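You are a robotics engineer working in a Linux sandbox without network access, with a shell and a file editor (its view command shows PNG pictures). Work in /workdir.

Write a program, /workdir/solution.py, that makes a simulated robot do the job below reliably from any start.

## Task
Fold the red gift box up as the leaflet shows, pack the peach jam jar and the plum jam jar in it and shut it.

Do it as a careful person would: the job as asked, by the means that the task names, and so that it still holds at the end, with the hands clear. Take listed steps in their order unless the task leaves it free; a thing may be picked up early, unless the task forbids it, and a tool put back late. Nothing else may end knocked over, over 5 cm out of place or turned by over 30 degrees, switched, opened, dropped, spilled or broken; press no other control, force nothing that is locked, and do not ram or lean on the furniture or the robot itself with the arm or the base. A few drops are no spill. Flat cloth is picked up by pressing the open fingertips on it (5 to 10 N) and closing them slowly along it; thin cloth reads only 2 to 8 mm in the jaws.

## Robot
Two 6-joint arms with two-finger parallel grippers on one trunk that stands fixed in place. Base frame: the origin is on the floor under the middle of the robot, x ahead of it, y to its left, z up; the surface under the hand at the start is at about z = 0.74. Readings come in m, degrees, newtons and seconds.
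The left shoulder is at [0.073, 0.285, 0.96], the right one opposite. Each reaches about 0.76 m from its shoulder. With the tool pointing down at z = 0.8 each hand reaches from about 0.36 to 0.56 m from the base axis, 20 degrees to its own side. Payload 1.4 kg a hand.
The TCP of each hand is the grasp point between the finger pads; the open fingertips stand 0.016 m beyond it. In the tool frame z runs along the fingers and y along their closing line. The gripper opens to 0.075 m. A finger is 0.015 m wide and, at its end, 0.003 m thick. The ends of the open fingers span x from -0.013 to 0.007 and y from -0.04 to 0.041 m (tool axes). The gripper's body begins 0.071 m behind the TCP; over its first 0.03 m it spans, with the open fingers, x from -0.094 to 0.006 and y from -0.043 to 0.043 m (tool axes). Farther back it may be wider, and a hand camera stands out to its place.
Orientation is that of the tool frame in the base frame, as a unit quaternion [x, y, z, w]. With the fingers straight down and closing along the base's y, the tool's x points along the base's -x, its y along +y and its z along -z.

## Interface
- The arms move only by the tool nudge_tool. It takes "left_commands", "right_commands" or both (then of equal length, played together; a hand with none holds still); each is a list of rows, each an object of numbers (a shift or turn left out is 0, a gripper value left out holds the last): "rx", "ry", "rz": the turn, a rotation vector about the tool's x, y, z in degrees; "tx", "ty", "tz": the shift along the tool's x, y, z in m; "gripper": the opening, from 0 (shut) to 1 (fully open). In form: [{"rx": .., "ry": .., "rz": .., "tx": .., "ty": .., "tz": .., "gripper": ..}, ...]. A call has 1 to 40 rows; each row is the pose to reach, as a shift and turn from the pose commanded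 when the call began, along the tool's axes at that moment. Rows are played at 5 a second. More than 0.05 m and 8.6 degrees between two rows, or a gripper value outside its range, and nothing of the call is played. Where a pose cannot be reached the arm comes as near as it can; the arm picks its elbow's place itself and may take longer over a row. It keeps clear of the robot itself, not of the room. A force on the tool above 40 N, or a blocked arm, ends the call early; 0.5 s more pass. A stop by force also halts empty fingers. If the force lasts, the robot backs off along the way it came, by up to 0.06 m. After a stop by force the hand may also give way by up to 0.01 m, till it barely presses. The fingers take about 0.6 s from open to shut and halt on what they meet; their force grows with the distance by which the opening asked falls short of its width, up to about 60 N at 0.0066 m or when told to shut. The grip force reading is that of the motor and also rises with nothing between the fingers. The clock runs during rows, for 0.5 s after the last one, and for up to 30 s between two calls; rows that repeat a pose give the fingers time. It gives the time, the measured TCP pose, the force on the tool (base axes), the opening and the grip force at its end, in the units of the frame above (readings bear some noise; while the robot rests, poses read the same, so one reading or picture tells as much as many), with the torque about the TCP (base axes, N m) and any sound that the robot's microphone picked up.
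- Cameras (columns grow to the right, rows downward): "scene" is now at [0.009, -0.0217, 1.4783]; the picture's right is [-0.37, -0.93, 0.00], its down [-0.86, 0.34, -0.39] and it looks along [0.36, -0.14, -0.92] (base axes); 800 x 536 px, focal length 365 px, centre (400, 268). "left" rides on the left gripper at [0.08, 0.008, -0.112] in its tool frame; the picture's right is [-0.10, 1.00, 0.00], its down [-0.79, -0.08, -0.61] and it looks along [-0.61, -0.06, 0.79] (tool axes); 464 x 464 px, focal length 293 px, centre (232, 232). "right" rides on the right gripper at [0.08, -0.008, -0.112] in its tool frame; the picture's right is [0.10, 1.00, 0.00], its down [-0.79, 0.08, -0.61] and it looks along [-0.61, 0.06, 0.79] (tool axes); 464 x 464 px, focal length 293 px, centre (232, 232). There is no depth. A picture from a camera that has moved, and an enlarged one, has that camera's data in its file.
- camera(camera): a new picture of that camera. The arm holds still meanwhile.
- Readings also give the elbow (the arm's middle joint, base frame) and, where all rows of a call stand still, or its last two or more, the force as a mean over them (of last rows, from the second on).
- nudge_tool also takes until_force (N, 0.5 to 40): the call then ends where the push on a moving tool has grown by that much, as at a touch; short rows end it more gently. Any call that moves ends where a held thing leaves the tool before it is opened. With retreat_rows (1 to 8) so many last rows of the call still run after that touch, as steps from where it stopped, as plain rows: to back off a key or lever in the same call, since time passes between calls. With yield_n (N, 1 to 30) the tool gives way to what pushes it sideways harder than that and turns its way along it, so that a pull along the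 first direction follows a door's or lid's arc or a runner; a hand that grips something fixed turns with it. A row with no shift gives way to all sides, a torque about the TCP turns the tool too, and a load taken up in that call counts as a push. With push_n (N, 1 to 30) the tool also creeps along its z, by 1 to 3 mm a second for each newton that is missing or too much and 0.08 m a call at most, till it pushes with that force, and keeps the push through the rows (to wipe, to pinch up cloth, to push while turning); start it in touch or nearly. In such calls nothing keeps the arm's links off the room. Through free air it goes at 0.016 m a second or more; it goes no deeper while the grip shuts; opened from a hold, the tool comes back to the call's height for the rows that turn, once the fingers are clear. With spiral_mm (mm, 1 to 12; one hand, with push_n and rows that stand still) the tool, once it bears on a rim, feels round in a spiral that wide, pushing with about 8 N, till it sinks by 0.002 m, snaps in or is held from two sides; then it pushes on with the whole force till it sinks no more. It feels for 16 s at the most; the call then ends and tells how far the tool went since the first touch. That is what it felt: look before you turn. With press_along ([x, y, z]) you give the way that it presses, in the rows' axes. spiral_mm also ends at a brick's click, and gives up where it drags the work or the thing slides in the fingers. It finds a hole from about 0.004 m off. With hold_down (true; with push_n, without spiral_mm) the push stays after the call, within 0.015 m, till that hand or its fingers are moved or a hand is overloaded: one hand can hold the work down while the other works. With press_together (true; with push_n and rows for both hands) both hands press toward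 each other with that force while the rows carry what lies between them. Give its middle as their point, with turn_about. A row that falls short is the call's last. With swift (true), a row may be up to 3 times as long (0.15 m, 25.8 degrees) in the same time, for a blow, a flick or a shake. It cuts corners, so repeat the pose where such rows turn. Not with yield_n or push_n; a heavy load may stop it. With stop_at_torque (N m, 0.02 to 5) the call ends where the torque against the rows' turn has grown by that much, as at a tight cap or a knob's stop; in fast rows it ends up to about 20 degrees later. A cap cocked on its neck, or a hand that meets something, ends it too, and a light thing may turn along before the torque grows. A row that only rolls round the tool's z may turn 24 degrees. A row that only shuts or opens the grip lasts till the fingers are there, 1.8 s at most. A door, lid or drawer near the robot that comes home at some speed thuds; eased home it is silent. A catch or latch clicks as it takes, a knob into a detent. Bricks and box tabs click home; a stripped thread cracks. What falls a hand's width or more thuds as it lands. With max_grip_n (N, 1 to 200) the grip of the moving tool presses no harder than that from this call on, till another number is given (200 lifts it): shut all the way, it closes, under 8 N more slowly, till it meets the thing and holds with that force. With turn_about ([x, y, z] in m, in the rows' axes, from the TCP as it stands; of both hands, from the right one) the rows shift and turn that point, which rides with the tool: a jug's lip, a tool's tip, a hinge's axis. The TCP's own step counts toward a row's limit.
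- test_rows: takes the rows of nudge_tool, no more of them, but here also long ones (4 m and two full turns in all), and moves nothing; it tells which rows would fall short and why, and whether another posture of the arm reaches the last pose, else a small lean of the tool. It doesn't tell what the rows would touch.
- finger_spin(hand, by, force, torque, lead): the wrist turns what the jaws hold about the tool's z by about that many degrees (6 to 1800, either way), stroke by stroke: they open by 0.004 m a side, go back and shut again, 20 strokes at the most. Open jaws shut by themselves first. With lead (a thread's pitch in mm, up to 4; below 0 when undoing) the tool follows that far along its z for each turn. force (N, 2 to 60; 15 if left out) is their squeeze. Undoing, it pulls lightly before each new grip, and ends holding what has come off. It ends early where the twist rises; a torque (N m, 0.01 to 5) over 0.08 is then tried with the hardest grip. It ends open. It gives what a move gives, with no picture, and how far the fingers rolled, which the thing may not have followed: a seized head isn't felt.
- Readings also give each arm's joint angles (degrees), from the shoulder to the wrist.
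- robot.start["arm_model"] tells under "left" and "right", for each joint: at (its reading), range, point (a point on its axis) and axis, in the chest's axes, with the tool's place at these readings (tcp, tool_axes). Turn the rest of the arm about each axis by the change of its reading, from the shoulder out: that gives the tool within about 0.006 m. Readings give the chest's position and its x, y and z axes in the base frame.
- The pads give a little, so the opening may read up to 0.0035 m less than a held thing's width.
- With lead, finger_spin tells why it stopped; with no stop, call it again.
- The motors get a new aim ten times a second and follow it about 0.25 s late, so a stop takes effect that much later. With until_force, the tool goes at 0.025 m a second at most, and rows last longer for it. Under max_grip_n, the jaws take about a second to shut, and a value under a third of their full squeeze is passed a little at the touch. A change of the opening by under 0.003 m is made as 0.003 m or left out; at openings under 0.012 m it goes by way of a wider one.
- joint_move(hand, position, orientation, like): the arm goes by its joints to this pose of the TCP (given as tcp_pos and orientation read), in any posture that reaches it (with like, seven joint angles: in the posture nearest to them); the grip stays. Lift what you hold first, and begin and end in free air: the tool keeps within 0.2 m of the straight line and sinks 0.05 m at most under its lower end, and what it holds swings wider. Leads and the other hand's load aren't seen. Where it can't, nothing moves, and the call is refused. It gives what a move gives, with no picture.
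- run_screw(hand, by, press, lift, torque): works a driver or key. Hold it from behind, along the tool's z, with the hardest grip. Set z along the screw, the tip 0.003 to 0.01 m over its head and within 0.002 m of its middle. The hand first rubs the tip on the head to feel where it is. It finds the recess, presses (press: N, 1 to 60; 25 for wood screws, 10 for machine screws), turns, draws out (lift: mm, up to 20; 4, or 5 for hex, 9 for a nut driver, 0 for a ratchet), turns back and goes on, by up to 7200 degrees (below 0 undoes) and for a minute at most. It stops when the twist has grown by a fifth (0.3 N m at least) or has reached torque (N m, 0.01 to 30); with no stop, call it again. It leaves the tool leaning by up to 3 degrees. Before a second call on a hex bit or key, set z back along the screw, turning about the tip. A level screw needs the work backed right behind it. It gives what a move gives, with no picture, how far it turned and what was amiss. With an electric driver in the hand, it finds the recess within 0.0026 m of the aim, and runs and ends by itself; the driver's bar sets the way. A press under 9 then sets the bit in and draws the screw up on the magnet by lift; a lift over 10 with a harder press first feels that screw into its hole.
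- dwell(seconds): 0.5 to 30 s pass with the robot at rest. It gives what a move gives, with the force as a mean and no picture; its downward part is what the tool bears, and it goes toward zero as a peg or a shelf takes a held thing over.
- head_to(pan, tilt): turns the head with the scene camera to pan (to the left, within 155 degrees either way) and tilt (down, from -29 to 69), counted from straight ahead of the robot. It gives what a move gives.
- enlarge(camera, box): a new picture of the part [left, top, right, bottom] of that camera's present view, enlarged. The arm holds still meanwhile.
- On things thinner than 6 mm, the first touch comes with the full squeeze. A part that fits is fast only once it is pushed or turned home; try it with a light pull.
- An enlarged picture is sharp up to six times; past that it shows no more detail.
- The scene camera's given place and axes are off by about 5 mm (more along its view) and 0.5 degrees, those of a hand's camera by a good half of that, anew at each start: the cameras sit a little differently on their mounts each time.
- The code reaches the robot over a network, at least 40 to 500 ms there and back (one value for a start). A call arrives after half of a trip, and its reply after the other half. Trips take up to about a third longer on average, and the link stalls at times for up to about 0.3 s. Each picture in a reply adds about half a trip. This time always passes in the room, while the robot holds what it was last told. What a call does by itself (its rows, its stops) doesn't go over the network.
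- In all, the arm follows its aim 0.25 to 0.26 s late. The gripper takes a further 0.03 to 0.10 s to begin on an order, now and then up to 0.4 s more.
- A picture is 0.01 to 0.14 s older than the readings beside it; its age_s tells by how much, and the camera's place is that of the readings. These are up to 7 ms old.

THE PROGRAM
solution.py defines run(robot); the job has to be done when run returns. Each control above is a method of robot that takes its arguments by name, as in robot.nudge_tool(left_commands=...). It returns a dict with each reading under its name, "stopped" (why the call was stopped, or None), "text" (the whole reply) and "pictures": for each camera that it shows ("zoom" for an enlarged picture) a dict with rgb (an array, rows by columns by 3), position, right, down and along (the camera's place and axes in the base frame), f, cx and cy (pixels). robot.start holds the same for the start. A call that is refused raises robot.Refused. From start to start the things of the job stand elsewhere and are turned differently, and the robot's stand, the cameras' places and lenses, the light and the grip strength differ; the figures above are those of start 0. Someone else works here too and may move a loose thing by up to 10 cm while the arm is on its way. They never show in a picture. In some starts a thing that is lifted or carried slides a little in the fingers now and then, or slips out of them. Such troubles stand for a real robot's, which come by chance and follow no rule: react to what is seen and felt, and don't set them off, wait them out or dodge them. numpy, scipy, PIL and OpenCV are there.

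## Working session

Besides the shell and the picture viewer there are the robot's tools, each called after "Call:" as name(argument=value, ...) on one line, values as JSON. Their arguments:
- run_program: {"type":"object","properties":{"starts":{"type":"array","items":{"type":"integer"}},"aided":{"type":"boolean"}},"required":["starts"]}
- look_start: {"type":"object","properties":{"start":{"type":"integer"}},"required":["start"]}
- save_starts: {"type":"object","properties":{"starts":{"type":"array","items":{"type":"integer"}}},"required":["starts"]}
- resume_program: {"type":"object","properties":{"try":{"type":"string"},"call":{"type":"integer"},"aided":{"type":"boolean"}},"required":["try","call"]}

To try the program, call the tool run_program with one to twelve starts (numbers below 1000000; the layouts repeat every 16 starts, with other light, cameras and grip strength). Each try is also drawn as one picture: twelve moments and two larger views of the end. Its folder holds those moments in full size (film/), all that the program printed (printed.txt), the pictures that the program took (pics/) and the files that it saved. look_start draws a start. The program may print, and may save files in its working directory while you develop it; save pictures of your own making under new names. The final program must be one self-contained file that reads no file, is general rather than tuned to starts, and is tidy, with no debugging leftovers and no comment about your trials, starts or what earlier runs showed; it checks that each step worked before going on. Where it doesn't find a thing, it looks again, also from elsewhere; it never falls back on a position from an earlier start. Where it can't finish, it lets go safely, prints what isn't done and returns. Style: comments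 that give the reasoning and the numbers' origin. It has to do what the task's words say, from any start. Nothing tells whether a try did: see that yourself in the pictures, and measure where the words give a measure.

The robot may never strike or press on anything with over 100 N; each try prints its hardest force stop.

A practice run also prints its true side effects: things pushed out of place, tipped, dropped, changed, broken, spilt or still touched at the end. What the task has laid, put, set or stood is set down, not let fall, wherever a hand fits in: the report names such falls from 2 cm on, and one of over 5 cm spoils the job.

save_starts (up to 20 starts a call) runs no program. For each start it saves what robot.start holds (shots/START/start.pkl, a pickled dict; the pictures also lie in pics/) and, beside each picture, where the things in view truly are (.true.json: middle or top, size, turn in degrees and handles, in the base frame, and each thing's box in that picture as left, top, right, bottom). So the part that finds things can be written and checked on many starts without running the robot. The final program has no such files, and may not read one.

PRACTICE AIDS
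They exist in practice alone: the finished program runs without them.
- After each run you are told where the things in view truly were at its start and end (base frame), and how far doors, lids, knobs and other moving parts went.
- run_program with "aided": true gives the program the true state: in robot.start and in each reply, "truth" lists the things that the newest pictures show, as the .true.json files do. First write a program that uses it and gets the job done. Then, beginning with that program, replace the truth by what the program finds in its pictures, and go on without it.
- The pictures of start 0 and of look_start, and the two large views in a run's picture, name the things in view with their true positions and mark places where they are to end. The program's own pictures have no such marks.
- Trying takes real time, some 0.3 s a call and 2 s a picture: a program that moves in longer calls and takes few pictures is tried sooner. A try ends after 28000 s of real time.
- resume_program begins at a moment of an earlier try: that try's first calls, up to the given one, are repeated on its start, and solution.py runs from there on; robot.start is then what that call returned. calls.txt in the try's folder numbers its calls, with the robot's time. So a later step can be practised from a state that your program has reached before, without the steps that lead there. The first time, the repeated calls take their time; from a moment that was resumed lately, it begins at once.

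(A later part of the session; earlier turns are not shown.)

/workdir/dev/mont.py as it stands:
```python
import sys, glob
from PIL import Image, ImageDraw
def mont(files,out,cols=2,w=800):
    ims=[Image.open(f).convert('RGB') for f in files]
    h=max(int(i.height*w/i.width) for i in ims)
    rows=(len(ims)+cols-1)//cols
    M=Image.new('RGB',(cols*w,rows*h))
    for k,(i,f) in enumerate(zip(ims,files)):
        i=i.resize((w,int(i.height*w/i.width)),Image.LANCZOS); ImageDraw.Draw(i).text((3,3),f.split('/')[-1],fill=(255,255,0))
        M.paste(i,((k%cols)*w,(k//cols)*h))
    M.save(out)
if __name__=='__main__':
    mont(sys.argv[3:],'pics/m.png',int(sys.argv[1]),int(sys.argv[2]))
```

```bash
cd /workdir; cat dev/s.sh dev/sum.sh; W=230 dev/s.sh 062_start129 '== shut_lid' 70
```

```text
#!/bin/bash
# usage: s.sh run_start pattern nlines [occurrence]  -> compact log from the pattern on
awk -v p="$2" -v n="$3" -v k="${4:-1}" '$0~p{c++; if(c==k)f=1} f&&m<n{print; m++}' /workdir/runs/$1/log.txt | grep -v '^shot' | sed -E 's/\[ +/[/g; s/ +\]/]/g; s/  +/ /g; s/([0-9])\. /\1 /g; s/([0-9])\.\]/\1]/g; s/ (LFE|RFE|LBE|RBE)=(8[6-9]|9[0-2])//g; s/ (back|front)=(89|90|91)//g; s/; the commanded pose.*//; s/\| jars.*//' | cut -c1-${W:-200}
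#!/bin/bash
# one-line step list + troubles for each start of a run
cd /workdir; for d in runs/$1_start*; do echo "#### ${d##*start}"; awk '/TROUBLE|ERROR/{print ""; print "  " $0} /SEE-BAD/{printf "{BAD%s} ", $3} /heard/{printf "(%s) ", gsub(/click/,"")} /^==/{printf "%s@%s ", $2, $4} END{print ""}' $d/log.txt | sed -E "s/turn_front_ear/FE/g; s/raise_back_ear/BE/g; s/shift_jar_[a-z]*_/J/g; s/pack_jar_[a-z]*_/P/g; s/calibrate/cal/g; s/begin_folding/F/g; s/raise_walls/W/g; s/shut_lid/L/g; s/_left/l/g; s/_right/r/g; s/; the commanded pose[^']*//; s/\(the readings[^)]*\)//; s/[(']//g; s/, ([0-9]+)\)/:\1/g" | cut -c1-${W:-240} | head -${2:-8}; done
== shut_lid call 329 t727 cpu53 [404 5] -90 LFE=97 LBE=97 LO=89 LT=74 LI=95 RFE=95 RBE=101 RO=89 RT=77 RI=98 
FIT shut_lid.hold ['left', 45, -1] 
see confirm 40 0.68 [2.5 -0] 0.1 {'RI': 8, 'RT': -12, 'LT': -15, 'LFE': 8, 'LI': 6}
pinched l t736 tip [-66.1 59.8 152.4] err [-0.1 0.2 2.4] F [-0.5 -0.3 1.4] w2.2/53 | LI=90 LO=90 LT=90 RI=90 RT=89 | box [-0 -2] 0 0
FIT shut_lid.first_wing ['left', [20, 1]] 
wing 54 r t748 tip [110.2 43.4 133.8] err [-1.7 -3.3 -1.5] F [1.4 1 0.1] w49.7/0 | LI=90 LO=90 LT=90 RI=90 RO=90 RT=89 RW=58 | box [1 -3] -1 0
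wing 108 r t750 tip [69.7 42.2 137.7] err [-2.3 -0.6 2.2] F [1.4 -0 -0.6] w59.2/0 | LI=90 LO=90 LT=90 RI=90 RO=90 RT=89 RW=108 | box [1 -2] -1 0
wing 162 r t753 tip [40.6 49.6 135.4] err [0.2 -2.1 0.2] F [0.3 -1.8 0.4] w17.5/0 | LI=90 LO=90 LT=90 RI=90 RO=90 RT=89 RW=162 | box [1 -3] -1 0
wing flat r t754 tip [41.5 53.1 135.3] err [1.5 -2.5 0.2] F [0.9 -1.6 0.6] w7.7/53 | LI=90 LO=90 LT=90 RI=90 RO=90 RT=89 RW=172 | box [1 -4] -1 0
FIT shut_lid.last_wings [{'left': (30, -1)}] 
wing 53 l t764 tip [-111.5 44.2 132.4] err [1.4 -2.8 -3] F [-1.4 2.7 -0.1] w49.2/0 | LI=90 LO=90 LT=90 LW=62 RI=90 RO=90 RT=89 RW=172 | box [-2 -2] -1 0
wing 107 l t766 tip [-71.8 42.9 136.4] err [1.5 0.2 1] F [-1.2 -1.6 0.1] w59.0/0 | LI=90 LO=90 LT=90 LW=109 RI=90 RO=90 RT=89 RW=172 | box [-2 -1] -1 0
wing 161 l t769 tip [-42.2 50.2 135.2] err [-1.4 -1.2 0] F [-1.4 -0.7 0.3] w18.5/1 | LI=90 LO=90 LT=90 LW=161 lid=-2 RI=90 RO=90 RT=89 RW=172 | box [-1 -3] -1 0
wing flat l t771 tip [-42.2 53.6 135.4] err [-2.2 -1.9 0.3] F [-2.7 -0.5 0.6] w7.9/48 | LI=90 LO=90 LT=90 LW=172 lid=-2 RI=90 RO=90 RT=89 RW=172 | box [-1 -4] -1 0
lowered r t774 tip [39.5 5.1 112.7] err [-0.5 -2 0.7] F [1.9 -0.3 1.4] w7.7/53 | LI=90 LO=90 LT=90 LW=172 lid=45 RI=90 RO=90 RT=89 RW=172 | box [-0 -3] 0 0
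FIT tuck_in ['.', 'left', 15, 1] 
wing free l t777 tip [-114.6 6.1 109.9] err [0.4 -1.1 -2.1] F [0.1 -0 -1.1] w19.8/0 | LI=90 LO=90 LT=90 LW=100 lid=45 RI=90 RO=90 RT=89 RW=172 | box [-0 -2] -1 0
tuck 41 l t787 tip [-40.8 -35.7 175.5] err [1.2 8.4 17.4] F [-1.6 -1.3 10] w46.6/0 | LT=90 LW=100 lid=48 RI=90 RO=90 RT=89 RW=172 tuck=11 | box [-0 -1] 0 0
tuck 41 l t793 tip [-40.9 -35.4 175.3] err [1.1 8.7 17.2] F [-0.4 -1.6 13.1] w47.4/0 | LT=90 LW=100 lid=48 RI=90 RO=90 RT=89 RW=172 tuck=11 | box [-0 0] 0 1
tuck 41 l t798 tip [-43.7 -42.5 175.9] err [-1.7 1.6 17.8] F [-1.6 -1.5 15.7] w47.5/0 | LT=90 LW=100 lid=49 RI=90 RO=90 RT=89 RW=172 tuck=12 | box [-0 0] 0 1
PIC 359 LI=90 LO=90 LT=90 LW=100 lid=45 RI=90 RO=90 RT=89 RW=172
TROUBLE shut_lid Failed('the tuck would not bend') t800 [('shut_lid', 1819), ('hold', 1804), ('first_wing', 1809), ('last_wings', 1815), ('tuck_in', 1779)]
FIT let_go.<lambda> ['.'] 
FIT let_go.<lambda> ['.'] 
SEE-BAD look 41 0.23 [3.6 2.1] 1.4 {'RW': -6, 'RT': -12, 'RFE': 4, 'LT': -15, 'LFE': 8, 'LI': 6}
SEE-BAD look 42 0.40 [1.9 1.6] -0.4 {'RW': -8, 'RO': 6, 'RT': -11, 'RFE': 6, 'LT': -15, 'LFE': 9, 'LI': 5, 'LW': 5}
SEE-BAD look 43 0.52 [1.8 -1] -0.4 {'RW': -8, 'RO': 7, 'RT': -11, 'RFE': 6, 'LT': -14, 'LFE': 9, 'LI': 6}
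== shut_lid call 370 t816 cpu64 [405 4] -92 back=87 lid=39 tuck=90 LFE=98 LBE=97 LO=88 LT=75 LI=96 LW=102 RFE=95 RBE=105 RO=97 RT=78 RI=98 RW=95 
FIT shut_lid.last_wings [{'left': (30, -1), 'right': (30, 1)}] 
wing 118 r t837 tip [61.8 7.8 137.5] err [-5.9 4.9 13.2] F [0.9 0.2 -0.5] w46.2/0 | LI=90 LO=90 LT=90 LW=120 lid=25 RI=90 RO=90 RT=89 RW=122 | box [-1 -2] 0 0
wing 142 r t839 tip [50.9 3.3 128.9] err [-2.9 -1.3 3.4] F [0.9 -0.6 0.6] w27.4/0 | LI=90 LO=90 LT=90 LW=144 lid=32 RI=90 RO=90 RT=89 RW=144 | box [-1 -2] 0 0
wing 160 r t840 tip [45.7 8.1 130.5] err [-0.8 -0.8 1.9] F [1.6 -0.6 0] w16.6/1 | LI=90 LO=90 LT=90 LW=160 lid=33 RI=90 RO=90 RT=89 RW=161 | box [-1 -2] 0 0
wing flat l t842 tip [-45.3 10.9 130.7] err [-5.3 -0.8 0.1] F [-4.3 -0.1 -0.4] w7.1/53 | LI=90 LO=90 LT=90 LW=172 lid=35 RI=90 RO=90 RT=89 RW=172 | box [-0 1] 1 0
wing flat r t842 tip [45.1 13 130.7] err [5.1 1.4 0.1] F [4.2 -2 2.3] w7.4/53 | LI=90 LO=90 LT=90 LW=172 lid=35 RI=90 RO=90 RT=89 RW=172 | box [-0 1] 1 0
lowered r t843 tip [44.6 5.9 123.6] err [4.6 2 0.1] F [4.2 -1.5 5.3] w7.3/53 | LI=90 LO=90 LT=90 LW=172 lid=43 RI=90 RO=90 RT=89 RW=172 | box [-0 3] 1 0
FIT tuck_in ['.', 'left', 25, 1] 
wing free l t846 tip [-114 3 121.8] err [1 -0.8 -1.7] F [0.4 0.5 0] w20.2/0 | LI=90 LO=90 LT=90 LW=102 lid=43 RI=90 RO=90 RT=89 RW=172 | box [-3 5] -1 1
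tuck 41 l t855 tip [-45.4 0.1 128] err [-3.4 1.2 7.2] F [-3.4 -7 3.2] w54.6/3 | LI=90 LO=90 LT=90 LW=102 lid=43 RI=90 RO=90 RT=89 RW=172 tuck=-4 | box [-8 4] -2 1
tuck 41 l t861 tip [-49.2 1 129.4] err [-7.2 2.1 8.6] F [-2.5 -9.7 6.2] w55.3/4 | LI=90 LO=90 LT=89 LW=102 lid=42 RI=90 RO=90 RT=89 RW=172 tuck=-5 | box [-8 -1] -4 0
tuck 41 l t866 tip [-47.2 2.5 133.1] err [-5.2 3.6 12.3] F [-0.7 -10.6 8.9] w55.1/5 | LI=90 LO=90 LT=89 LW=102 lid=42 RI=91 RO=90 RT=89 RW=172 tuck=-6 | box [-10 -3] -7 0
PIC 391 LI=90 LO=90 LT=89 LW=102 lid=42 RI=91 RO=90 RT=89 RW=172
TROUBLE shut_lid Failed('the tuck would not bend') t868 [('shut_lid', 1821), ('last_wings', 1815), ('tuck_in', 1779)]
FIT let_go.<lambda> ['.'] 
FIT let_go.<lambda> ['.'] 
SEE-BAD look 44 0.26 [11.9 -2.5] 0.1 {'RW': -12, 'RT': -10, 'LT': -14, 'LFE': 9, 'LI': 6, 'LW': 3}
SEE-BAD look 45 0.42 [1.9 0.2] -179.9 {'RW': -28, 'RT': -11, 'LT': -14, 'LFE': 9, 'LI': 7, 'LW': -24}
SEE-BAD look 46 0.42 [1.9 0.2] -179.9 {'RW': -28, 'RT': -12, 'LT': -14, 'LFE': 9, 'LI': 6, 'LW': -24}
== shut_lid call 402 t883 cpu71 [405 15] 81 front=88 back=87 lid=77 tuck=70 LFE=98 LBE=99 LO=89 LT=75 LI=96 LW=78 RFE=95 RBE=105 RO=90 RT=77 RI=98 RW=75 
PIC 403 LI=90 LO=90 LT=89 LW=102 RT=89 RW=104
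TROUBLE shut_lid Unfit('out of reach') t883 [('shut_lid', 1821)]
SEE-BAD look 47 0.43 [1.9 0.1] -179.9 {'RW': -28, 'RT': -13, 'LT': -15, 'LFE': 9, 'LI': 6, 'LW': -24}
SEE-BAD look 48 0.42 [1.8 -0] -179.9 {'RW': -34, 'RT': -13, 'LT': -16, 'LFE': 9, 'LI': 6, 'LW': -24}
SEE-BAD look 49 0.42 [1.8 -0] -179.9 {'RW': -34, 'RT': -14, 'LT': -16, 'LFE': 8, 'LI': 6, 'LW': -22}
== shut_lid call 409 t890 cpu76 [405 15] 81 front=88 back=87 lid=77 tuck=70 LFE=98 LBE=102 LO=89 LT=73 LI=96 LW=80 RFE=95 RBE=104 RO=90 RT=74 RI=97 RW=70 
PIC 410 LI=90 LO=90 LT=89 LW=102 RT=89 RW=104
TROUBLE shut_lid Unfit('out of reach') t890 [('shut_lid', 1821)]
SEE-BAD look 50 0.42 [1.9 0.1] -179.9 {'RW': -34, 'RT': -15, 'LT': -17, 'LFE': 8, 'LI': 6, 'LW': -22}
SEE-BAD look 51 0.42 [1.8 -0] -179.9 {'RW': -33, 'RT': -16, 'LT': -17, 'LFE': 8, 'LI': 6, 'LW': -22}
SEE-BAD look 52 0.42 [1.8 -0.1] -179.9 {'RW': -33, 'RT': -17, 'LT': -18, 'LFE': 8, 'LI': 6, 'LW': -22}
== shut_lid call 416 t897 cpu81 [405 15] 81 front=88 back=87 lid=77 tuck=70 LFE=98 LBE=105 LO=89 LT=72 LI=96 LW=80 RFE=95 RBE=103 RO=90 RT=72 RI=97 RW=71 
PIC 417 LI=90 LO=90 LT=89 LW=102 RT=89 RW=104
TROUBLE shut_lid Unfit('out of reach') t897 [('shut_lid', 1821)]
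SEE-BAD look 53 0.43 [1.8 -0.1] -179.9 {'RW': -33, 'RT': -17, 'LT': -18, 'LFE': 8, 'LI': 7, 'LW': -24}
SEE-BAD look 54 0.41 [1.8 0] -179.9 {'RW': -33, 'RT': -18, 'LT': -18, 'LFE': 8, 'LI': 7, 'LW': -24}
SEE-BAD look 55 0.42 [1.8 -0.2] -179.9 {'RW': -33, 'RT': -18, 'LT': -19, 'LFE': 8, 'LI': 7, 'LW': -24}
== shut_lid call 423 t904 cpu86 [405 15] 81 front=88 back=87 lid=77 tuck=70 LFE=97 LBE=105 LO=89 LT=71 LI=97 LW=78 RFE=95 RBE=102 RO=90 RT=71 RI=97 RW=70 
PIC 424 LI=90 LO=90 LT=89 LW=102 RT=89 RW=104
TROUBLE shut_lid Unfit('out of reach') t904 [('shut_lid', 1821)]
SEE-BAD look 56 0.43 [1.8 -0.1] -179.9 {'RW': -33, 'RT': -18, 'LT': -19, 'LFE': 8, 'LI': 7, 'LW': -24}
SEE-BAD look 57 0.42 [1.8 -0.1] -179.9 {'RW': -33, 'RT': -19, 'LT': -20, 'LFE': 8, 'LI': 7, 'LW': -24}
```

```bash
cd /workdir; W=200 dev/s.sh 062_start142 'FIT tuck_in' 62 | sed -E 's/ (LI|LO|LT|RI|RO|RT)=(89|90|91)//g' | grep -v 'let_go'; for s in 130 131 133 134 135 136 137 139 141; do echo "## $s"; W=200 dev/s.sh 062_start$s 'lowered r' 9 | sed -E 's/ (LI|LO|LT|RI|RO|RT)=(89|90|91)//g' | grep -E 'lowered|FIT|tuck 41|tuck stop'; done
```

```text
FIT tuck_in ['.', 'left', 15, 1] 
wing free l t820 tip [-115.2 7.8 110] err [-0.2 1 -1.8] F [0.3 1 -1.4] w20.3/0 | LW=101 lid=46 RW=172 | box [-1 3] 0 0
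tuck 41 l t831 tip [-42.5 -35.9 174.9] err [-0.5 8.6 17.2] F [-0.2 -0.6 10.4] w46.9/0 | LW=100 lid=48 RW=172 tuck=11 | box [-1 5] 0 1
tuck 41 l t838 tip [-39.5 -35.1 172.6] err [2.5 9.4 14.9] F [-1 1.5 11.5] w47.3/0 | LW=100 lid=49 RW=172 tuck=11 | box [-2 4] 1 1
tuck 41 l t844 tip [-44.5 -43.1 174.9] err [-2.5 1.4 17.2] F [-1.6 -1.6 14.3] w46.5/0 | LW=100 lid=49 RW=172 tuck=12 | box [-2 5] 1 1
PIC 318 LW=100 lid=46 RW=172
TROUBLE shut_lid Failed('the tuck would not bend') t847 [('shut_lid', 1819), ('hold', 1804), ('first_wing', 1809), ('last_wings', 1815), ('tuck_in', 1779)]
SEE-BAD look 33 0.36 [5.1 -1] -0.4 {'RW': -5, 'LT': -10, 'RT': -10, 'LFE': 3, 'LW': 5, 'LI': 8}
see look 34 0.37 [1 0] -0.4 {'RW': -6, 'LT': -11, 'RT': -11, 'LFE': 4, 'LW': 5, 'LI': 8}
SEE-BAD look 35 0.28 [5.6 -0.8] -0.3 {'LT': -12, 'RT': -10, 'LFE': 5, 'LI': 7}
== shut_lid call 329 t865 cpu56 [416 8] -93 front=93 back=88 lid=40 tuck=80 LFE=94 LBE=100 LT=78 LI=98 LW=105 RFE=96 RBE=101 RT=79 RI=98 RW=97 
FIT shut_lid.last_wings [{'left': (30, -1), 'right': (30, 1)}] 
wing 120 r t891 tip [62.8 3 135] err [-3.5 4.7 13] F [0.8 0.4 0.1] w43.7/0 | LW=117 lid=25 RW=128 | box [0 -9] 0 0
wing 144 r t893 tip [49.6 -1.3 125.8] err [-3.3 -1.6 2.2] F [1.8 -0.3 -0.5] w26.2/0 | LW=147 lid=33 RW=150 | box [-1 -8] 0 0
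wing 162 r t895 tip [45.4 3.8 127.9] err [-0.6 -0.7 0.9] F [1.5 -0.5 0.7] w14.0/1 | LW=162 lid=33 RW=168 tuck=2 | box [0 -7] 0 0
wing flat l t896 tip [-45.3 5.7 125.5] err [-5.3 -0.9 -3.2] F [-3.9 0 -0.8] w7.3/16 | LW=172 lid=38 RW=172 | box [0 -2] 0 0
wing flat r t896 tip [44.6 5.3 124.6] err [4.6 -1.4 -4] F [4.4 -1.6 1.9] w7.3/20 | LW=172 lid=38 RW=172 | box [0 -2] 0 0
lowered r t898 tip [44.5 0.6 119.2] err [4.5 0.7 -2.8] F [3.8 -0.4 2.4] w7.3/21 | LW=172 lid=44 RW=172 | box [0 -0] 0 0
FIT tuck_in ['.', 'left', 25, 1] 
wing free l t901 tip [-114.3 -0.7 119.8] err [0.7 -0.6 -2.3] F [-0.1 0.5 -0.3] w20.3/0 | LW=102 lid=43 RW=172 | box [-2 1] -1 0
tuck 41 l t912 tip [-48.2 -5.6 126] err [-6.2 3.4 4.6] F [-4.5 -6.6 2.6] w58.8/2 | LW=102 lid=43 RW=172 tuck=-4 | box [-6 -6] -4 0
tuck stop l t913 tip [-47.5 -2 125.8] err [-5.5 4.5 6] F [-2.9 -8.7 3.8] w56.7/4 | LW=102 lid=43 RW=172 tuck=-4 | box [-5 -2] -5 0
 TEXT ['stopped in row 7 (left hand): the held thing left the tool
forked l t917 tip [-44.7 -11.2 119.4] err [-2.7 2.7 1.2] F [-0.9 -0.4 1.9] w43.7/4 | LW=102 lid=44 RW=172 | box [-2 4] -5 1
wing free r t921 tip [115.2 0.4 122.2] err [0.2 0.5 0.1] F [-0.9 0.6 -0.3] w20.3/0 | LW=102 lid=43 RW=103 | box [-3 5] -3 0
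tuck in l t923 tip [-39.4 -25 90] err [2.6 2.2 3.8] F [-0.5 1.3 1.3] w42.7/0 | LW=102 lid=65 RW=103 tuck=3 | box [-2 4] -2 0
pressed l t929 tip [-40.1 -46 64.3] err [1.9 3.8 -0.7] F [0.7 -0.2 9.7] w66.1/7 | LW=102 lid=89 RW=103 tuck=-39 | box [-3 2] 0 0
left l t931 tip [-40.1 -46.8 95.3] err [1.9 3 0.3] F [0.3 -0.9 -1.1] w65.1/0 | LW=102 lid=66 RW=103 tuck=-19 | box [-2 3] 0 0
see look 36 0.63 [0.7 0.7] -0.5 {'LT': -11, 'RT': -11, 'LFE': 6, 'LW': 3, 'LI': 7}
== shut_lid call 354 t940 cpu59 [421 11] -93 lid=43 tuck=72 LFE=95 LBE=100 LT=77 LI=98 LW=105 RFE=96 RBE=102 RT=78 RI=98 RW=96 
FIT shut_lid.last_wings [{'left': (30, -1), 'right': (30, 1)}] 
wing 119 r t958 tip [61.5 -2.7 128] err [-5.4 5.6 10.9] F [1.2 0.9 -0.8] w44.8/0 | LW=118 lid=39 RW=128 tuck=-19 | box [-1 -1] 0 0
wing 143 r t960 tip [52 -9.1 120.1] err [-1.3 -2.5 1.5] F [1.6 -0.3 0.1] w26.9/0 | LW=147 lid=46 RW=144 tuck=-15 | box [-5 1] -1 0
wing 161 r t962 tip [46.6 -6.7 119.5] err [0.4 -4 -2.8] F [1.4 -0.1 0.6] w16.4/1 | LW=165 lid=48 RW=160 tuck=-14 | box [-6 2] -1 0
wing flat l t963 tip [-44.6 -0.6 124.5] err [-4.6 -0.1 0.1] F [-4.6 -0.1 1.1] w8.0/43 | LW=172 lid=47 RW=172 tuck=-6 | box [-5 4] 0 0
wing flat r t963 tip [46.1 -0 123.5] err [6.1 0.5 -0.8] F [5.8 -1.2 2.3] w6.6/20 | LW=172 lid=47 RW=172 tuck=-6 | box [-5 4] 0 0
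lowered r t965 tip [45.9 -2 120.1] err [5.9 2.6 0.2] F [4.6 0.4 1] w6.6/20 | LW=172 lid=50 RW=172 tuck=-5 | box [-6 5] 1 0
FIT tuck_in ['.', 'left', 25, 1] 
wing free l t968 tip [-113.9 -5.4 118.8] err [1.1 -0.8 -1] F [-0.2 -0.5 -0.4] w19.9/0 | LW=103 lid=49 RW=172 tuck=-5 | box [-8 5] 0 0
tuck 41 l t979 tip [-51.3 -14.2 120.7] err [-9.3 2.1 0] F [-2.6 -4.6 3.2] w61.2/2 | LW=103 lid=49 RW=172 tuck=-7 | box [-17 -4] -2 0
tuck stop l t981 tip [-51.7 -9.2 118.6] err [-9.7 0.8 2.2] F [-2.9 -9.7 3.9] w58.8/3 | LW=103 lid=51 RW=172 tuck=-10 | box [-15 1] -4 0
forked l t983 tip [-46.1 -12.6 115.6] err [-4.1 4.9 0.7] F [-3.3 -0 0.2] w44.8/2 | LW=103 lid=50 RW=172 tuck=-8 | box [-12 8] -6 0
 TEXT ['stopped in row 1 (left hand): the held thing left the tool
wing free r t988 tip [115.2 -5.3 118.7] err [0.2 -0.7 -1.2] F [-0.4 -1.1 0.8] w20.3/0 | LW=103 lid=52 RW=103 tuck=-11 | box [-12 8] -5 0
tuck in l t990 tip [-38.8 -26.6 87.6] err [3.2 2.8 4.9] F [-1.6 -1 1.6] w44.4/0 | LW=103 lid=72 RW=103 tuck=-13 | box [-12 8] -5 0
pressed l t996 tip [-42.7 -53.5 64.7] err [-0.7 -0.9 2.4] F [-2.6 -3.5 12.7] w66.8/2 | LW=103 lid=89 RW=103 tuck=-24 | box [-12 7] -5 0
left l t999 tip [-40.8 -49.9 92.1] err [1.2 2.7 -0.1] F [-0.5 -0.5 0.4] w66.5/0 | LW=103 lid=71 RW=103 tuck=-17 | box [-12 9] -5 0
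see look 37 0.67 [1 -0.1] -0.0 {'LT': -12, 'LFE': 6, 'LI': 7}
== shut_lid call 379 t1008 cpu63 [432 22] -97 lid=49 tuck=43 LFE=96 LBE=100 LT=77 LI=98 LW=105 RFE=98 RBE=103 RT=77 RI=98 RW=101 
FIT shut_lid.last_wings [{'left': (30, -1), 'right': (30, 1)}] 
wing 124 r t1026 tip [59.9 -8.6 123.3] err [-3.9 4.5 13.6] F [1 -0.3 0.6] w40.3/0 | LW=125 lid=45 RW=132 tuck=-15 | box [-3 1] 0 0
wing 142 r t1028 tip [51.2 -13.7 112.4] err [-2.6 -2 1.1] F [1.3 -1.2 0.3] w27.3/0 | LW=147 lid=52 RW=145 tuck=-12 | box [-4 1] 0 0
wing 160 r t1030 tip [47.1 -10.7 112.4] err [0.6 -2.4 -2.9] F [1.4 -0.9 -0.6] w15.4/1 | LW=163 lid=54 RW=160 tuck=-11 | box [-4 2] 0 0
wing flat l t1032 tip [-44.3 -3.9 118.5] err [-4.3 2.2 0.6] F [-4.2 -0.5 1.4] w7.7/45 | LW=172 lid=53 RW=172 tuck=-6 | box [-6 6] 0 0
wing flat r t1032 tip [45.6 -2.7 117.2] err [5.6 3.4 -0.6] F [4.1 -0.8 0.6] w7.0/11 | LW=172 lid=53 RW=172 tuck=-6 | box [-6 6] 0 0
lowered r t1033 tip [45.8 -1.3 118.4] err [5.8 3.3 -1.5] F [2.9 0.5 0] w7.0/11 | LW=172 lid=52 RW=172 tuck=-6 | box [-5 6] 1 0
FIT tuck_in ['.', 'left', 15, -1] 
wing free l t1036 tip [-114.6 -4.6 119.1] err [0.4 -0.1 -0.8] F [0.3 1.3 -1.3] w19.6/0 | LW=103 lid=51 RW=172 tuck=-6 | box [-7 6] 0 0
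tuck 41 l t1044 tip [-51.8 -27.2 124.9] err [-9.8 3.2 -8.5] F [-1.2 -1.1 1.6] w61.2/0 | LW=103 lid=47 RW=172 tuck=-10 | box [-16 4] -9 2
tuck stop l t1047 tip [-45 12.5 134.3] err [-3 22 18] F [-1.4 -4.6 4.7] w58.8/1 | LW=103 lid=50 RW=172 tuck=-20 | box [-13 6] -16 0
## 130
lowered r t819 tip [40.5 5 113.4] err [0.5 -1.9 1.6] F [2.6 -0.8 1.4] w7.8/46 | LW=172 lid=45 RW=172 | box [-1 -2] 0 0
FIT tuck_in ['.', 'left', 15, 1] 
tuck 41 l t832 tip [-42.3 -50.1 155.1] err [-0.3 -5.7 -2.6] F [-1.3 -1.4 3.9] w47.0/0 | LW=100 lid=45 RW=172 tuck=45 | box [-3 -0] 0 0
tuck stop l t836 tip [-46.8 -9.8 114.7] err [-4.8 -1.7 -3] F [-1.2 -5.7 0.8] w58.3/2 | LW=100 lid=44 RW=172 tuck=115 | box [-3 -0] -5 1
## 131
lowered r t833 tip [41.8 6.2 112.1] err [1.8 -0.9 0.1] F [1.4 -0.1 0.1] w8.0/46 | LW=172 lid=45 RW=172 | box [2 1] 0 0
FIT tuck_in ['.', 'left', 15, 1] 
tuck 41 l t845 tip [-44 -49.4 154.2] err [-2 -5.3 -3.9] F [0.6 0.5 3.8] w46.7/0 | LW=100 lid=44 RW=172 tuck=47 | box [0 1] 0 1
tuck stop l t848 tip [-48.5 -8.5 115.3] err [-6.5 -0.7 -2.6] F [-1.2 -4.5 0.6] w57.0/2 | LW=100 lid=43 RW=172 tuck=115 | box [0 1] -5 2
## 133
lowered r t761 tip [40.6 3.5 114.3] err [0.6 -2.2 2.9] F [2 -1.8 1] w7.6/49 | LW=172 lid=45 RW=172 | box [-1 -4] 0 0
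FIT tuck_in ['.', 'left', 15, 1] 
tuck 41 l t774 tip [-44.5 -50 153.5] err [-2.5 -4.2 -3.1] F [0.3 -1 4.2] w47.4/0 | LW=100 lid=46 RW=172 tuck=45 | box [-4 -3] -1 0
tuck stop l t778 tip [-48.6 -12 112.2] err [-6.6 -3 -4.6] F [-0.5 -4.1 0.7] w58.8/3 | LW=100 lid=44 RW=172 tuck=115 | box [-4 -3] -5 0
## 134
lowered r t775 tip [40.7 5.5 112.5] err [0.7 -2.6 0.1] F [1.8 1 -1.7] w7.7/47 | LW=172 lid=44 RW=172 | box [1 -5] 0 0
FIT tuck_in ['.', 'left', 15, 1] 
tuck 41 l t788 tip [-44.2 -46.9 155.3] err [-2.2 -3.9 -3.8] F [0.1 -0.4 4.6] w46.9/0 | LW=100 lid=44 RW=172 tuck=48 | box [-2 -4] -1 0
tuck stop l t792 tip [-50.6 -11 114.2] err [-8.6 -3.9 -4.5] F [-1.4 -6.2 0.1] w56.8/2 | LW=100 lid=44 RW=172 tuck=115 | box [-2 -4] -7 0
## 135
lowered r t783 tip [41.8 6.1 110.6] err [1.8 -1.8 -1.8] F [2.2 0.5 -0.3] w7.6/47 | LW=172 lid=44 RI=88 RW=172 | box [0 -4] 0 0
FIT tuck_in ['.', 'left', 15, 1] 
tuck 41 l t795 tip [-45.8 -48.4 154.5] err [-3.8 -5.4 -4.5] F [-0.4 1.4 4.2] w47.5/0 | LW=100 lid=45 RI=88 RW=172 tuck=49 | box [-2 -5] 0 0
tuck stop l t798 tip [-51.6 -12.1 113.6] err [-9.6 -4.9 -5] F [-1.6 -5.9 1] w56.9/2 | LW=100 lid=44 RI=88 RW=172 tuck=115 | box [-3 -5] -7 0
## 136
lowered r t835 tip [40.7 6.2 112.9] err [0.7 -1.4 0.7] F [2.6 0.6 0.6] w7.4/55 | LW=172 lid=45 RW=172 | box [2 1] 0 0
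FIT tuck_in ['.', 'left', 15, 1] 
tuck 41 l t847 tip [-44 -49.5 155.5] err [-2 -5.9 -3.1] F [-0.2 -0.1 4.2] w47.2/0 | LW=100 lid=45 RW=172 tuck=45 | box [0 1] -1 1
tuck stop l t850 tip [-47.4 -10 115.6] err [-5.4 -2.6 -2.7] F [-0.5 -5 1] w57.7/2 | LW=100 lid=44 RW=172 tuck=115 | box [0 0] -5 0
## 137
lowered r t826 tip [40.8 5.3 113.8] err [0.8 -2 1.7] F [0.8 0.2 1] w7.8/47 | LW=172 lid=45 RI=88 RT=92 RW=172 | box [1 0] -1 0
FIT tuck_in ['.', 'left', 15, 1] 
tuck 41 l t838 tip [-43 -49 154.9] err [-1 -5.1 -3.4] F [1.2 0.3 3.5] w47.3/0 | LW=100 lid=45 RI=88 RT=92 RW=172 tuck=46 | box [-1 2] -1 0
tuck stop l t841 tip [-47.5 -8.2 114.3] err [-5.5 -0.5 -3.7] F [-1.3 -4.7 0.9] w56.8/2 | LW=100 lid=44 RI=88 RT=92 RW=172 tuck=115 | box [-0 1] -7 0
## 139
lowered r t813 tip [39.6 3.3 112.2] err [-0.4 -2.4 0.8] F [0.3 0.6 1.8] w8.0/47 | LW=172 lid=46 RW=172 | box [1 -2] -1 0
FIT tuck_in ['.', 'left', 15, 1] 
tuck 41 l t827 tip [-43.9 -50.6 152] err [-1.9 -4.8 -4.5] F [-0.4 -1.3 3.7] w47.6/0 | LW=100 lid=46 RW=172 tuck=47 | box [-1 -2] -1 0
tuck stop l t830 tip [-49.5 -11.6 112] err [-7.5 -2.6 -4.8] F [-1.5 -5.3 0.8] w57.2/2 | LW=100 lid=44 RW=172 tuck=115 | box [-1 0] -6 1
## 141
lowered r t769 tip [47.8 11 111.8] err [7.8 3.9 -0.2] F [6.5 1.9 1.1] w8.0/32 | LW=172 lid=46 RW=172 | box [9 3] -1 0
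FIT tuck_in ['.', 'left', 15, 1] 
tuck 41 l t782 tip [-44 -49.8 153.3] err [-2 -5.7 -4.9] F [0.1 -0.4 4] w47.3/0 | LW=100 lid=45 RW=172 tuck=47 | box [-1 -1] -1 1
tuck stop l t786 tip [-48.3 -9.9 112.9] err [-6.3 -2.1 -5] F [-2.4 -5.3 0.4] w57.0/2 | LW=100 lid=44 RW=172 tuck=115 | box [-1 -2] -9 1
```

```bash
cd /workdir; ls runs/062_start129/pics | tail -42 | head -20 | tr '\n' ' '; echo; grep -n zoom runs/062_start129/calls.txt | head -0; sed -n 355,362p runs/062_start129/calls.txt | cut -c1-150; ls runs/062_start129/pics/*.png | wc -l; ls runs/062_start129/film
```

```text
458_zoom.json 458_zoom.png 461_zoom.json 461_zoom.png 462_zoom.json 462_zoom.png 463_zoom.json 463_zoom.png 464_scene.json 464_scene.png 465_zoom.json 465_zoom.png 468_zoom.json 468_zoom.png 469_zoom.json 469_zoom.png 470_zoom.json 470_zoom.png 471_scene.json 471_scene.png 
355 794.4 s nudge_tool
356 795.4 s nudge_tool
357 798.2 s nudge_tool
358 800.2 s nudge_tool
359 800.2 s enlarge
360 802.9 s nudge_tool
361 807.0 s nudge_tool
362 809.6 s nudge_tool
139
00_0s.png
01_41s.png
02_111s.png
03_183s.png
04_278s.png
05_482s.png
06_566s.png
07_701s.png
08_817s.png
09_888s.png
10_932s.png
11_933s.png
```

```bash
cd /workdir; for s in 129 142 130 131 133 134 135 136 137 139 141; do echo "## $s $(grep -m1 '== shut_lid' runs/062_start$s/log.txt | cut -c1-60) $(grep -E 'FIT shut_lid' runs/062_start$s/log.txt | head -3 | sed 's/FIT shut_lid.//' | tr '\n' ' ')"; done; ls runs/062_start129/pics | grep zoom.png | tr '\n' ' ' | cut -c1-900; grep -n 'FIT\|TROUBLE\|PIC' runs/061_start126/log.txt 2>/dev/null | tail -12 | cut -c1-150; ls runs | tail -30 | tr '\n' ' '
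```

```text
## 129 == shut_lid call 329 t727 cpu53 [404.   5.] -90 front=90 bac hold ['left', 45, -1]  first_wing ['left', [20, 1]]  last_wings [{'left': (30, -1)}]  
## 142 == shut_lid call 288 t762 cpu46 [404.   5.] -91 front=90 bac hold ['left', 45, -1]  first_wing ['left', [20, 1]]  last_wings [{'left': (30, -1)}]  
## 130 == shut_lid call 338 t775 cpu68 [409.   5.] -89 front=89 bac hold ['left', 45, -1]  first_wing ['left', [30, -1]]  last_wings [{'left': (30, -1)}]  
## 131 == shut_lid call 327 t781 cpu49 [407.   0.] -88 front=89 bac hold ['left', 45, -1]  first_wing ['left', [30, -1]]  last_wings [{'left': (20, 1)}]  
## 133 == shut_lid call 303 t715 cpu57 [410.  -5.] -89 front=89 bac hold ['left', 45, -1]  first_wing ['left', [30, -1]]  last_wings [{'left': (30, -1)}]  
## 134 == shut_lid call 306 t729 cpu50 [404.   2.] -90 front=90 bac hold ['left', 45, -1]  first_wing ['left', [30, -1]]  last_wings [{'left': (30, -1)}]  
## 135 == shut_lid call 300 t729 cpu45 [406.  -2.] -87 front=90 bac hold ['left', 45, -1]  first_wing ['left', [30, -1]]  last_wings [{'left': (20, 1)}]  
## 136 == shut_lid call 313 t780 cpu52 [409.  -3.] -89 front=89 bac hold ['left', 45, -1]  first_wing ['left', [30, -1]]  last_wings [{'left': (20, 1)}]  
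## 137 == shut_lid call 318 t774 cpu50 [411.  -4.] -87 front=89 bac hold ['left', 45, -1]  first_wing ['left', [30, -1]]  last_wings [{'left': (20, 1)}]  
## 139 == shut_lid call 331 t768 cpu58 [405.   6.] -88 front=89 bac hold ['left', 45, -1]  first_wing ['left', [30, -1]]  last_wings [{'left': (30, -1)}]  
## 141 == shut_lid call 327 t726 cpu58 [402.  -1.] -88 front=89 bac hold ['left', 45, -1]  first_wing ['left', [30, -1]]  last_wings [{'left': (40, -1)}]  
005_zoom.png 029_zoom.png 052_zoom.png 066_zoom.png 072_zoom.png 075_zoom.png 097_zoom.png 100_zoom.png 107_zoom.png 119_zoom.png 131_zoom.png 134_zoom.png 147_zoom.png 150_zoom.png 163_zoom.png 166_zoom.png 179_zoom.png 182_zoom.png 194_zoom.png 197_zoom.png 215_zoom.png 218_zoom.png 236_zoom.png 239_zoom.png 244_zoom.png 254_zoom.png 277_zoom.png 305_zoom.png 311_zoom.png 314_zoom.png 315_zoom.png 322_zoom.png 325_zoom.png 331_zoom.png 335_zoom.png 340_zoom.png 346_zoom.png 349_zoom.png 353_zoom.png 359_zoom.png 362_zoom.png 366_zoom.png 369_zoom.png 398_zoom.png 406_zoom.png 408_zoom.png 409_zoom.png 432_zoom.png 439_zoom.png 441_zoom.png 442_zoom.png 444_zoom.png 447_zoom.png 448_zoom.png 449_zoom.png 451_zoom.png 454_zoom.png 455_zoom.png 456_zoom.png 458_zoom.png 461_zoom.png 462_zoom.png 463_zoom.png 465_zoom.png 468_zoom.png 469_zoom.png 470_zoom.png 472_zoom.png 475_zoom.png 476
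059_start5 059_start6 059_start7 059_start8 059_start9 060_start112 060_start113 060_start114 060_start115 060_start116 060_start118 060_start119 060_start121 060_start124 060_start125 060_start126 060_start127 061_start113 062_start129 062_start130 062_start131 062_start133 062_start134 062_start135 062_start136 062_start137 062_start138 062_start139 062_start141 062_start142 
```

```bash
cd /workdir; grep -E 'FIT shut_lid|FIT tuck' runs/060_start126/log.txt | head -4; python3 dev/mont.py 2 700 runs/062_start129/pics/398_zoom.png runs/062_start129/pics/432_zoom.png
```

```text
FIT shut_lid.hold [45, -1] 
FIT shut_lid.first_wing [20, 1] 
FIT shut_lid.second_wing [30, -1] 
FIT shut_lid.tuck [15, 1] 
```

View /workdir/pics/m.png

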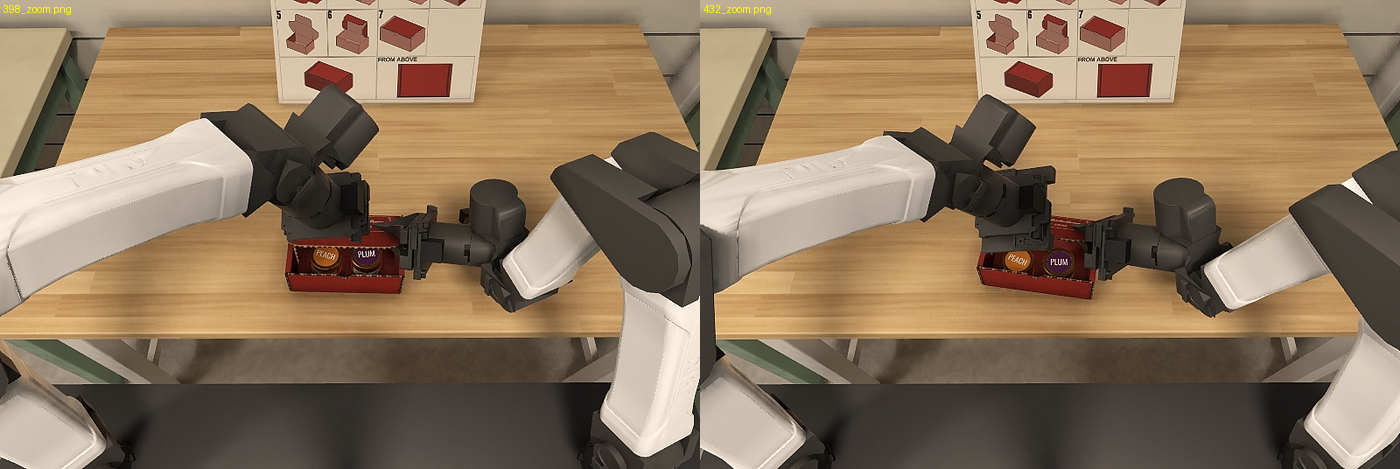

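```bash
cd /workdir; W=190 dev/s.sh 062_start138 '== begin_folding' 85 | grep -v 'let_go\|^see\|wedged' | cut -c1-170
```

```text
== begin_folding call 66 t119 cpu8 [475 115] -180 
FIT raise_panel.work [[90, 82], [-70, 85], 'right', [-0.18, -0.5, -0.85], 40, 16] 
brace l t159 tip [-71.7 84.9 8.2] err [-1.7 -0.1 1.7] F [1.3 -0.3 15.4] w39.6/0 | | box [-0 -0] 0 0
FIT raise_panel.work.<lambda> [[0.0, -1.0, -0.0], 24] 
lifted r t173 tip [116.5 85.5 31.8] err [5.3 3.5 -8.5] F [5.9 -0.6 0.2] w40.6/3 | RBE=28 | box [-0 -0] 0 0
 TEXT ['right hand out of reach, approached as far as the arm can: row 2 (row 2: the arm would meet the other arm; short by 0.012 m and 2.0 degrees)']
PIC 74 RBE=27
TROUBLE begin_folding Failed('the arm fell short') t174 [('raise_back_ear', 1449), ('raise_panel', 1442), ('lift_edge', 1236), ('braced', 1191), ('move', 580)]
== begin_folding call 83 t192 cpu49 [474 165] -168 RBE=10 
FIT raise_panel.work [[90, 82], [-30, 85], 'right', [0.0, -0.5, -0.87], 0, 16] 
brace l t225 tip [-29.3 86.5 5.5] err [0.7 1.5 0.7] F [-2.1 1.9 15.3] w0.0/40 | RBE=9 | box [-0 0] -1 0
FIT raise_panel.work.<lambda> [[0.2, -0.98, -0.0], 24] 
fold 53 r t235 tip [135 82.1 25.6] err [13.6 0.1 -7.3] F [6 0.3 0.7] w0.0/40 | RBE=32 | box [-0 0] -1 0
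fold 77 r t237 tip [134.4 82.3 24.6] err [32.1 0.3 -11.3] F [11.8 1.7 5.1] w0.0/41 | RBE=32 | box [-1 0] -1 0
PIC 91 RBE=32
TROUBLE begin_folding Failed('the finger is stuck on the edge of the right back ear') t237 [('begin_folding', 1469), ('raise_back_ear', 1449), ('raise_panel', 1442), ('fo
== begin_folding call 100 t254 cpu73 [498 176] -165 RBE=20 
FIT shove.push [[657.01, 132.04, 740.0], [-0.96, -0.27, 0.0], 26, 'left', 32] 
shoved l t281 tip [-151.9 83.6 22.6] err [2.8 -1.4 -5.3] F [0.5 -0 -1.6] w26.0/0 | RBE=18 | box [-72 -4] -5 0
== begin_folding call 108 t285 cpu75 [438 164] -169 tuck=-3 RBE=19 
FIT raise_panel.work [[90, 82], [-30, 85], 'right', [-0.18, -0.5, -0.85], 40, 16] 
brace l t304 tip [-31.7 84.4 7.3] err [-1.7 -0.6 1.4] F [0 0.8 15.5] w40.3/0 | RBE=18 | box [-1 0] -1 0
FIT raise_panel.work.<lambda> [[0.18, -0.98, -0.0], 8] 
fold 54 r t314 tip [117.2 80.6 31.1] err [-1.4 -1.4 2] F [1.7 -0.4 1.1] w0.0/41 | RBE=56 | box [-1 0] -1 0
fold 78 r t316 tip [98.9 80.6 39.4] err [-2.6 -1.4 3.5] F [2.3 0.5 -1.4] w0.0/41 | RBE=81 | box [-1 0] -1 0
fold 168 r t320 tip [57.4 82.5 11] err [2.1 0.5 -0.2] F [2.2 1.7 4.2] w0.0/41 | RBE=172 | box [-1 0] -1 0
flat r t321 tip [57 82.3 10.9] err [2.5 0.3 2.9] F [1.8 0.1 9] w0.0/41 | RBE=172 | box [-1 0] -1 0
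rest r t325 tip [104.1 83 64.8] err [0.3 1 -3.6] F [0.1 -0.5 -0.9] w0.0/41 | RBE=97 | box [-1 0] -1 0
== begin_folding call 123 t337 cpu84 [438 164] -169 RBE=100 
FIT slide.stroke [1, 'right back ear', 118, 88, 'left', 1, 0] 
pinched l t348 tip [86.8 86.9 30.6] err [1.5 -0.9 1.3] F [-0.2 0.4 -0.6] w2.1/53 | | box [-5 -1] 0 0
slid l t352 tip [83.6 86.6 31.6] err [-1.8 -1.2 2.3] F [-0.2 -0.8 -0.4] w2.1/54 | | box [-8 -2] 0 0
== begin_folding call 132 t360 cpu87 [375 2] -180 RBE=100 
FIT raise_panel.work [[50.0, -56.5], [0.0, 20.0], 'left', [0.0, 0.5, -0.87], 0, 19] 
brace r t375 tip [1.6 19 7.1] err [1.6 -1 2.6] F [0.7 0.8 20.5] w0.0/40 | | box [0 -0] 0 0
FIT raise_panel.work.<lambda> [[-1.0, -0.01, -0.0], 0] 
lifted l t388 tip [36.9 -41.3 55.4] err [-13.1 49.1 8.7] F [-0.8 0.3 -0.3] w40.0/0 | | box [0 1] 1 0
let go l t391 tip [50.2 -112.2 30.4] err [0.2 0.6 -2] F [-1.2 1.1 -0.6] w40.0/0 | | box [0 1] 1 0
FIT raise_panel.work.<lambda> [[-1.0, -0.01, -0.0], 0] 
fold 57 l t398 tip [47.9 -78.1 55.9] err [-2.1 14.6 8.7] F [-0.6 -0.2 -1.1] w0.0/41 | | box [0 1] 1 0
fold 81 l t399 tip [46.3 -55.2 62.1] err [-3.7 13.3 9.8] F [-0.5 -0.3 0.7] w0.0/41 | | box [0 1] 1 0
fold 165 l t403 tip [54.4 -16.7 6] err [4.4 -9.9 -10.8] F [1 -3 6.9] w0.0/40 | | box [0 1] 1 0
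flat l t405 tip [54.4 -16.2 6.2] err [4.4 -9.6 -10.1] F [-0.1 -2.9 12.7] w0.0/41 | | box [0 1] 1 0
rest l t410 tip [52.4 -73.6 80.3] err [2.4 0.2 -2.8] F [-0.8 0.5 -1.5] w0.0/41 | | box [0 1] 1 0
== begin_folding call 151 t418 cpu94 [375 0] -179 front=8 LFE=-4 RFE=-29 RBE=100 
FIT raise_panel.work [[50.0, -56.5], [0.0, 20.0], 'left', [0.0, 0.5, -0.87], 0, 19] 
brace r t433 tip [1.3 18.6 7.4] err [1.3 -1.4 2.9] F [0.8 -0.6 18.5] w0.0/40 | | box [1 -1] 0 0
FIT raise_panel.work.<lambda> [[-1.0, -0.02, -0.0], 0] 
fold 57 l t442 tip [47.6 -78.8 56.4] err [-2.4 13.9 9.2] F [-0 -0.1 0] w0.0/41 | | box [1 -1] 0 0
fold 81 l t443 tip [47.4 -53.7 61.9] err [-2.6 14.8 9.6] F [1.4 -1.5 0.7] w0.0/41 | | box [1 -1] 0 0
fold 165 l t447 tip [54.2 -16.6 6.1] err [4.2 -9.9 -10.7] F [0.6 -2 6.9] w0.0/40 | | box [1 -1] 0 0
flat l t448 tip [54.2 -16 6.3] err [4.2 -9.4 -10.1] F [0.1 -1.8 13.1] w0.0/41 | | box [1 -1] 0 0
rest l t453 tip [51.3 -74.9 80.6] err [1.3 -1.1 -2.5] F [0 0.3 -0.3] w0.0/41 | | box [1 -1] 0 0
== begin_folding call 166 t462 cpu100 [375 0] -179 front=9 LFE=-4 RFE=-29 
FIT raise_panel.work [[50.0, -56.5], [0.0, 20.0], 'left', [0.0, 0.5, -0.87], 0, 19] 
brace r t477 tip [0.4 18.4 7.2] err [0.4 -1.6 2.7] F [0 0.5 19.7] w0.0/40 | | box [1 -1] 0 0
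FIT raise_panel.work.<lambda> [[-1.0, -0.02, -0.0], 0] 
fold 57 l t485 tip [47.8 -77.3 56.1] err [-2.2 15.4 8.9] F [0.1 0.1 -0.8] w0.0/41 | | box [1 -1] 0 0
```

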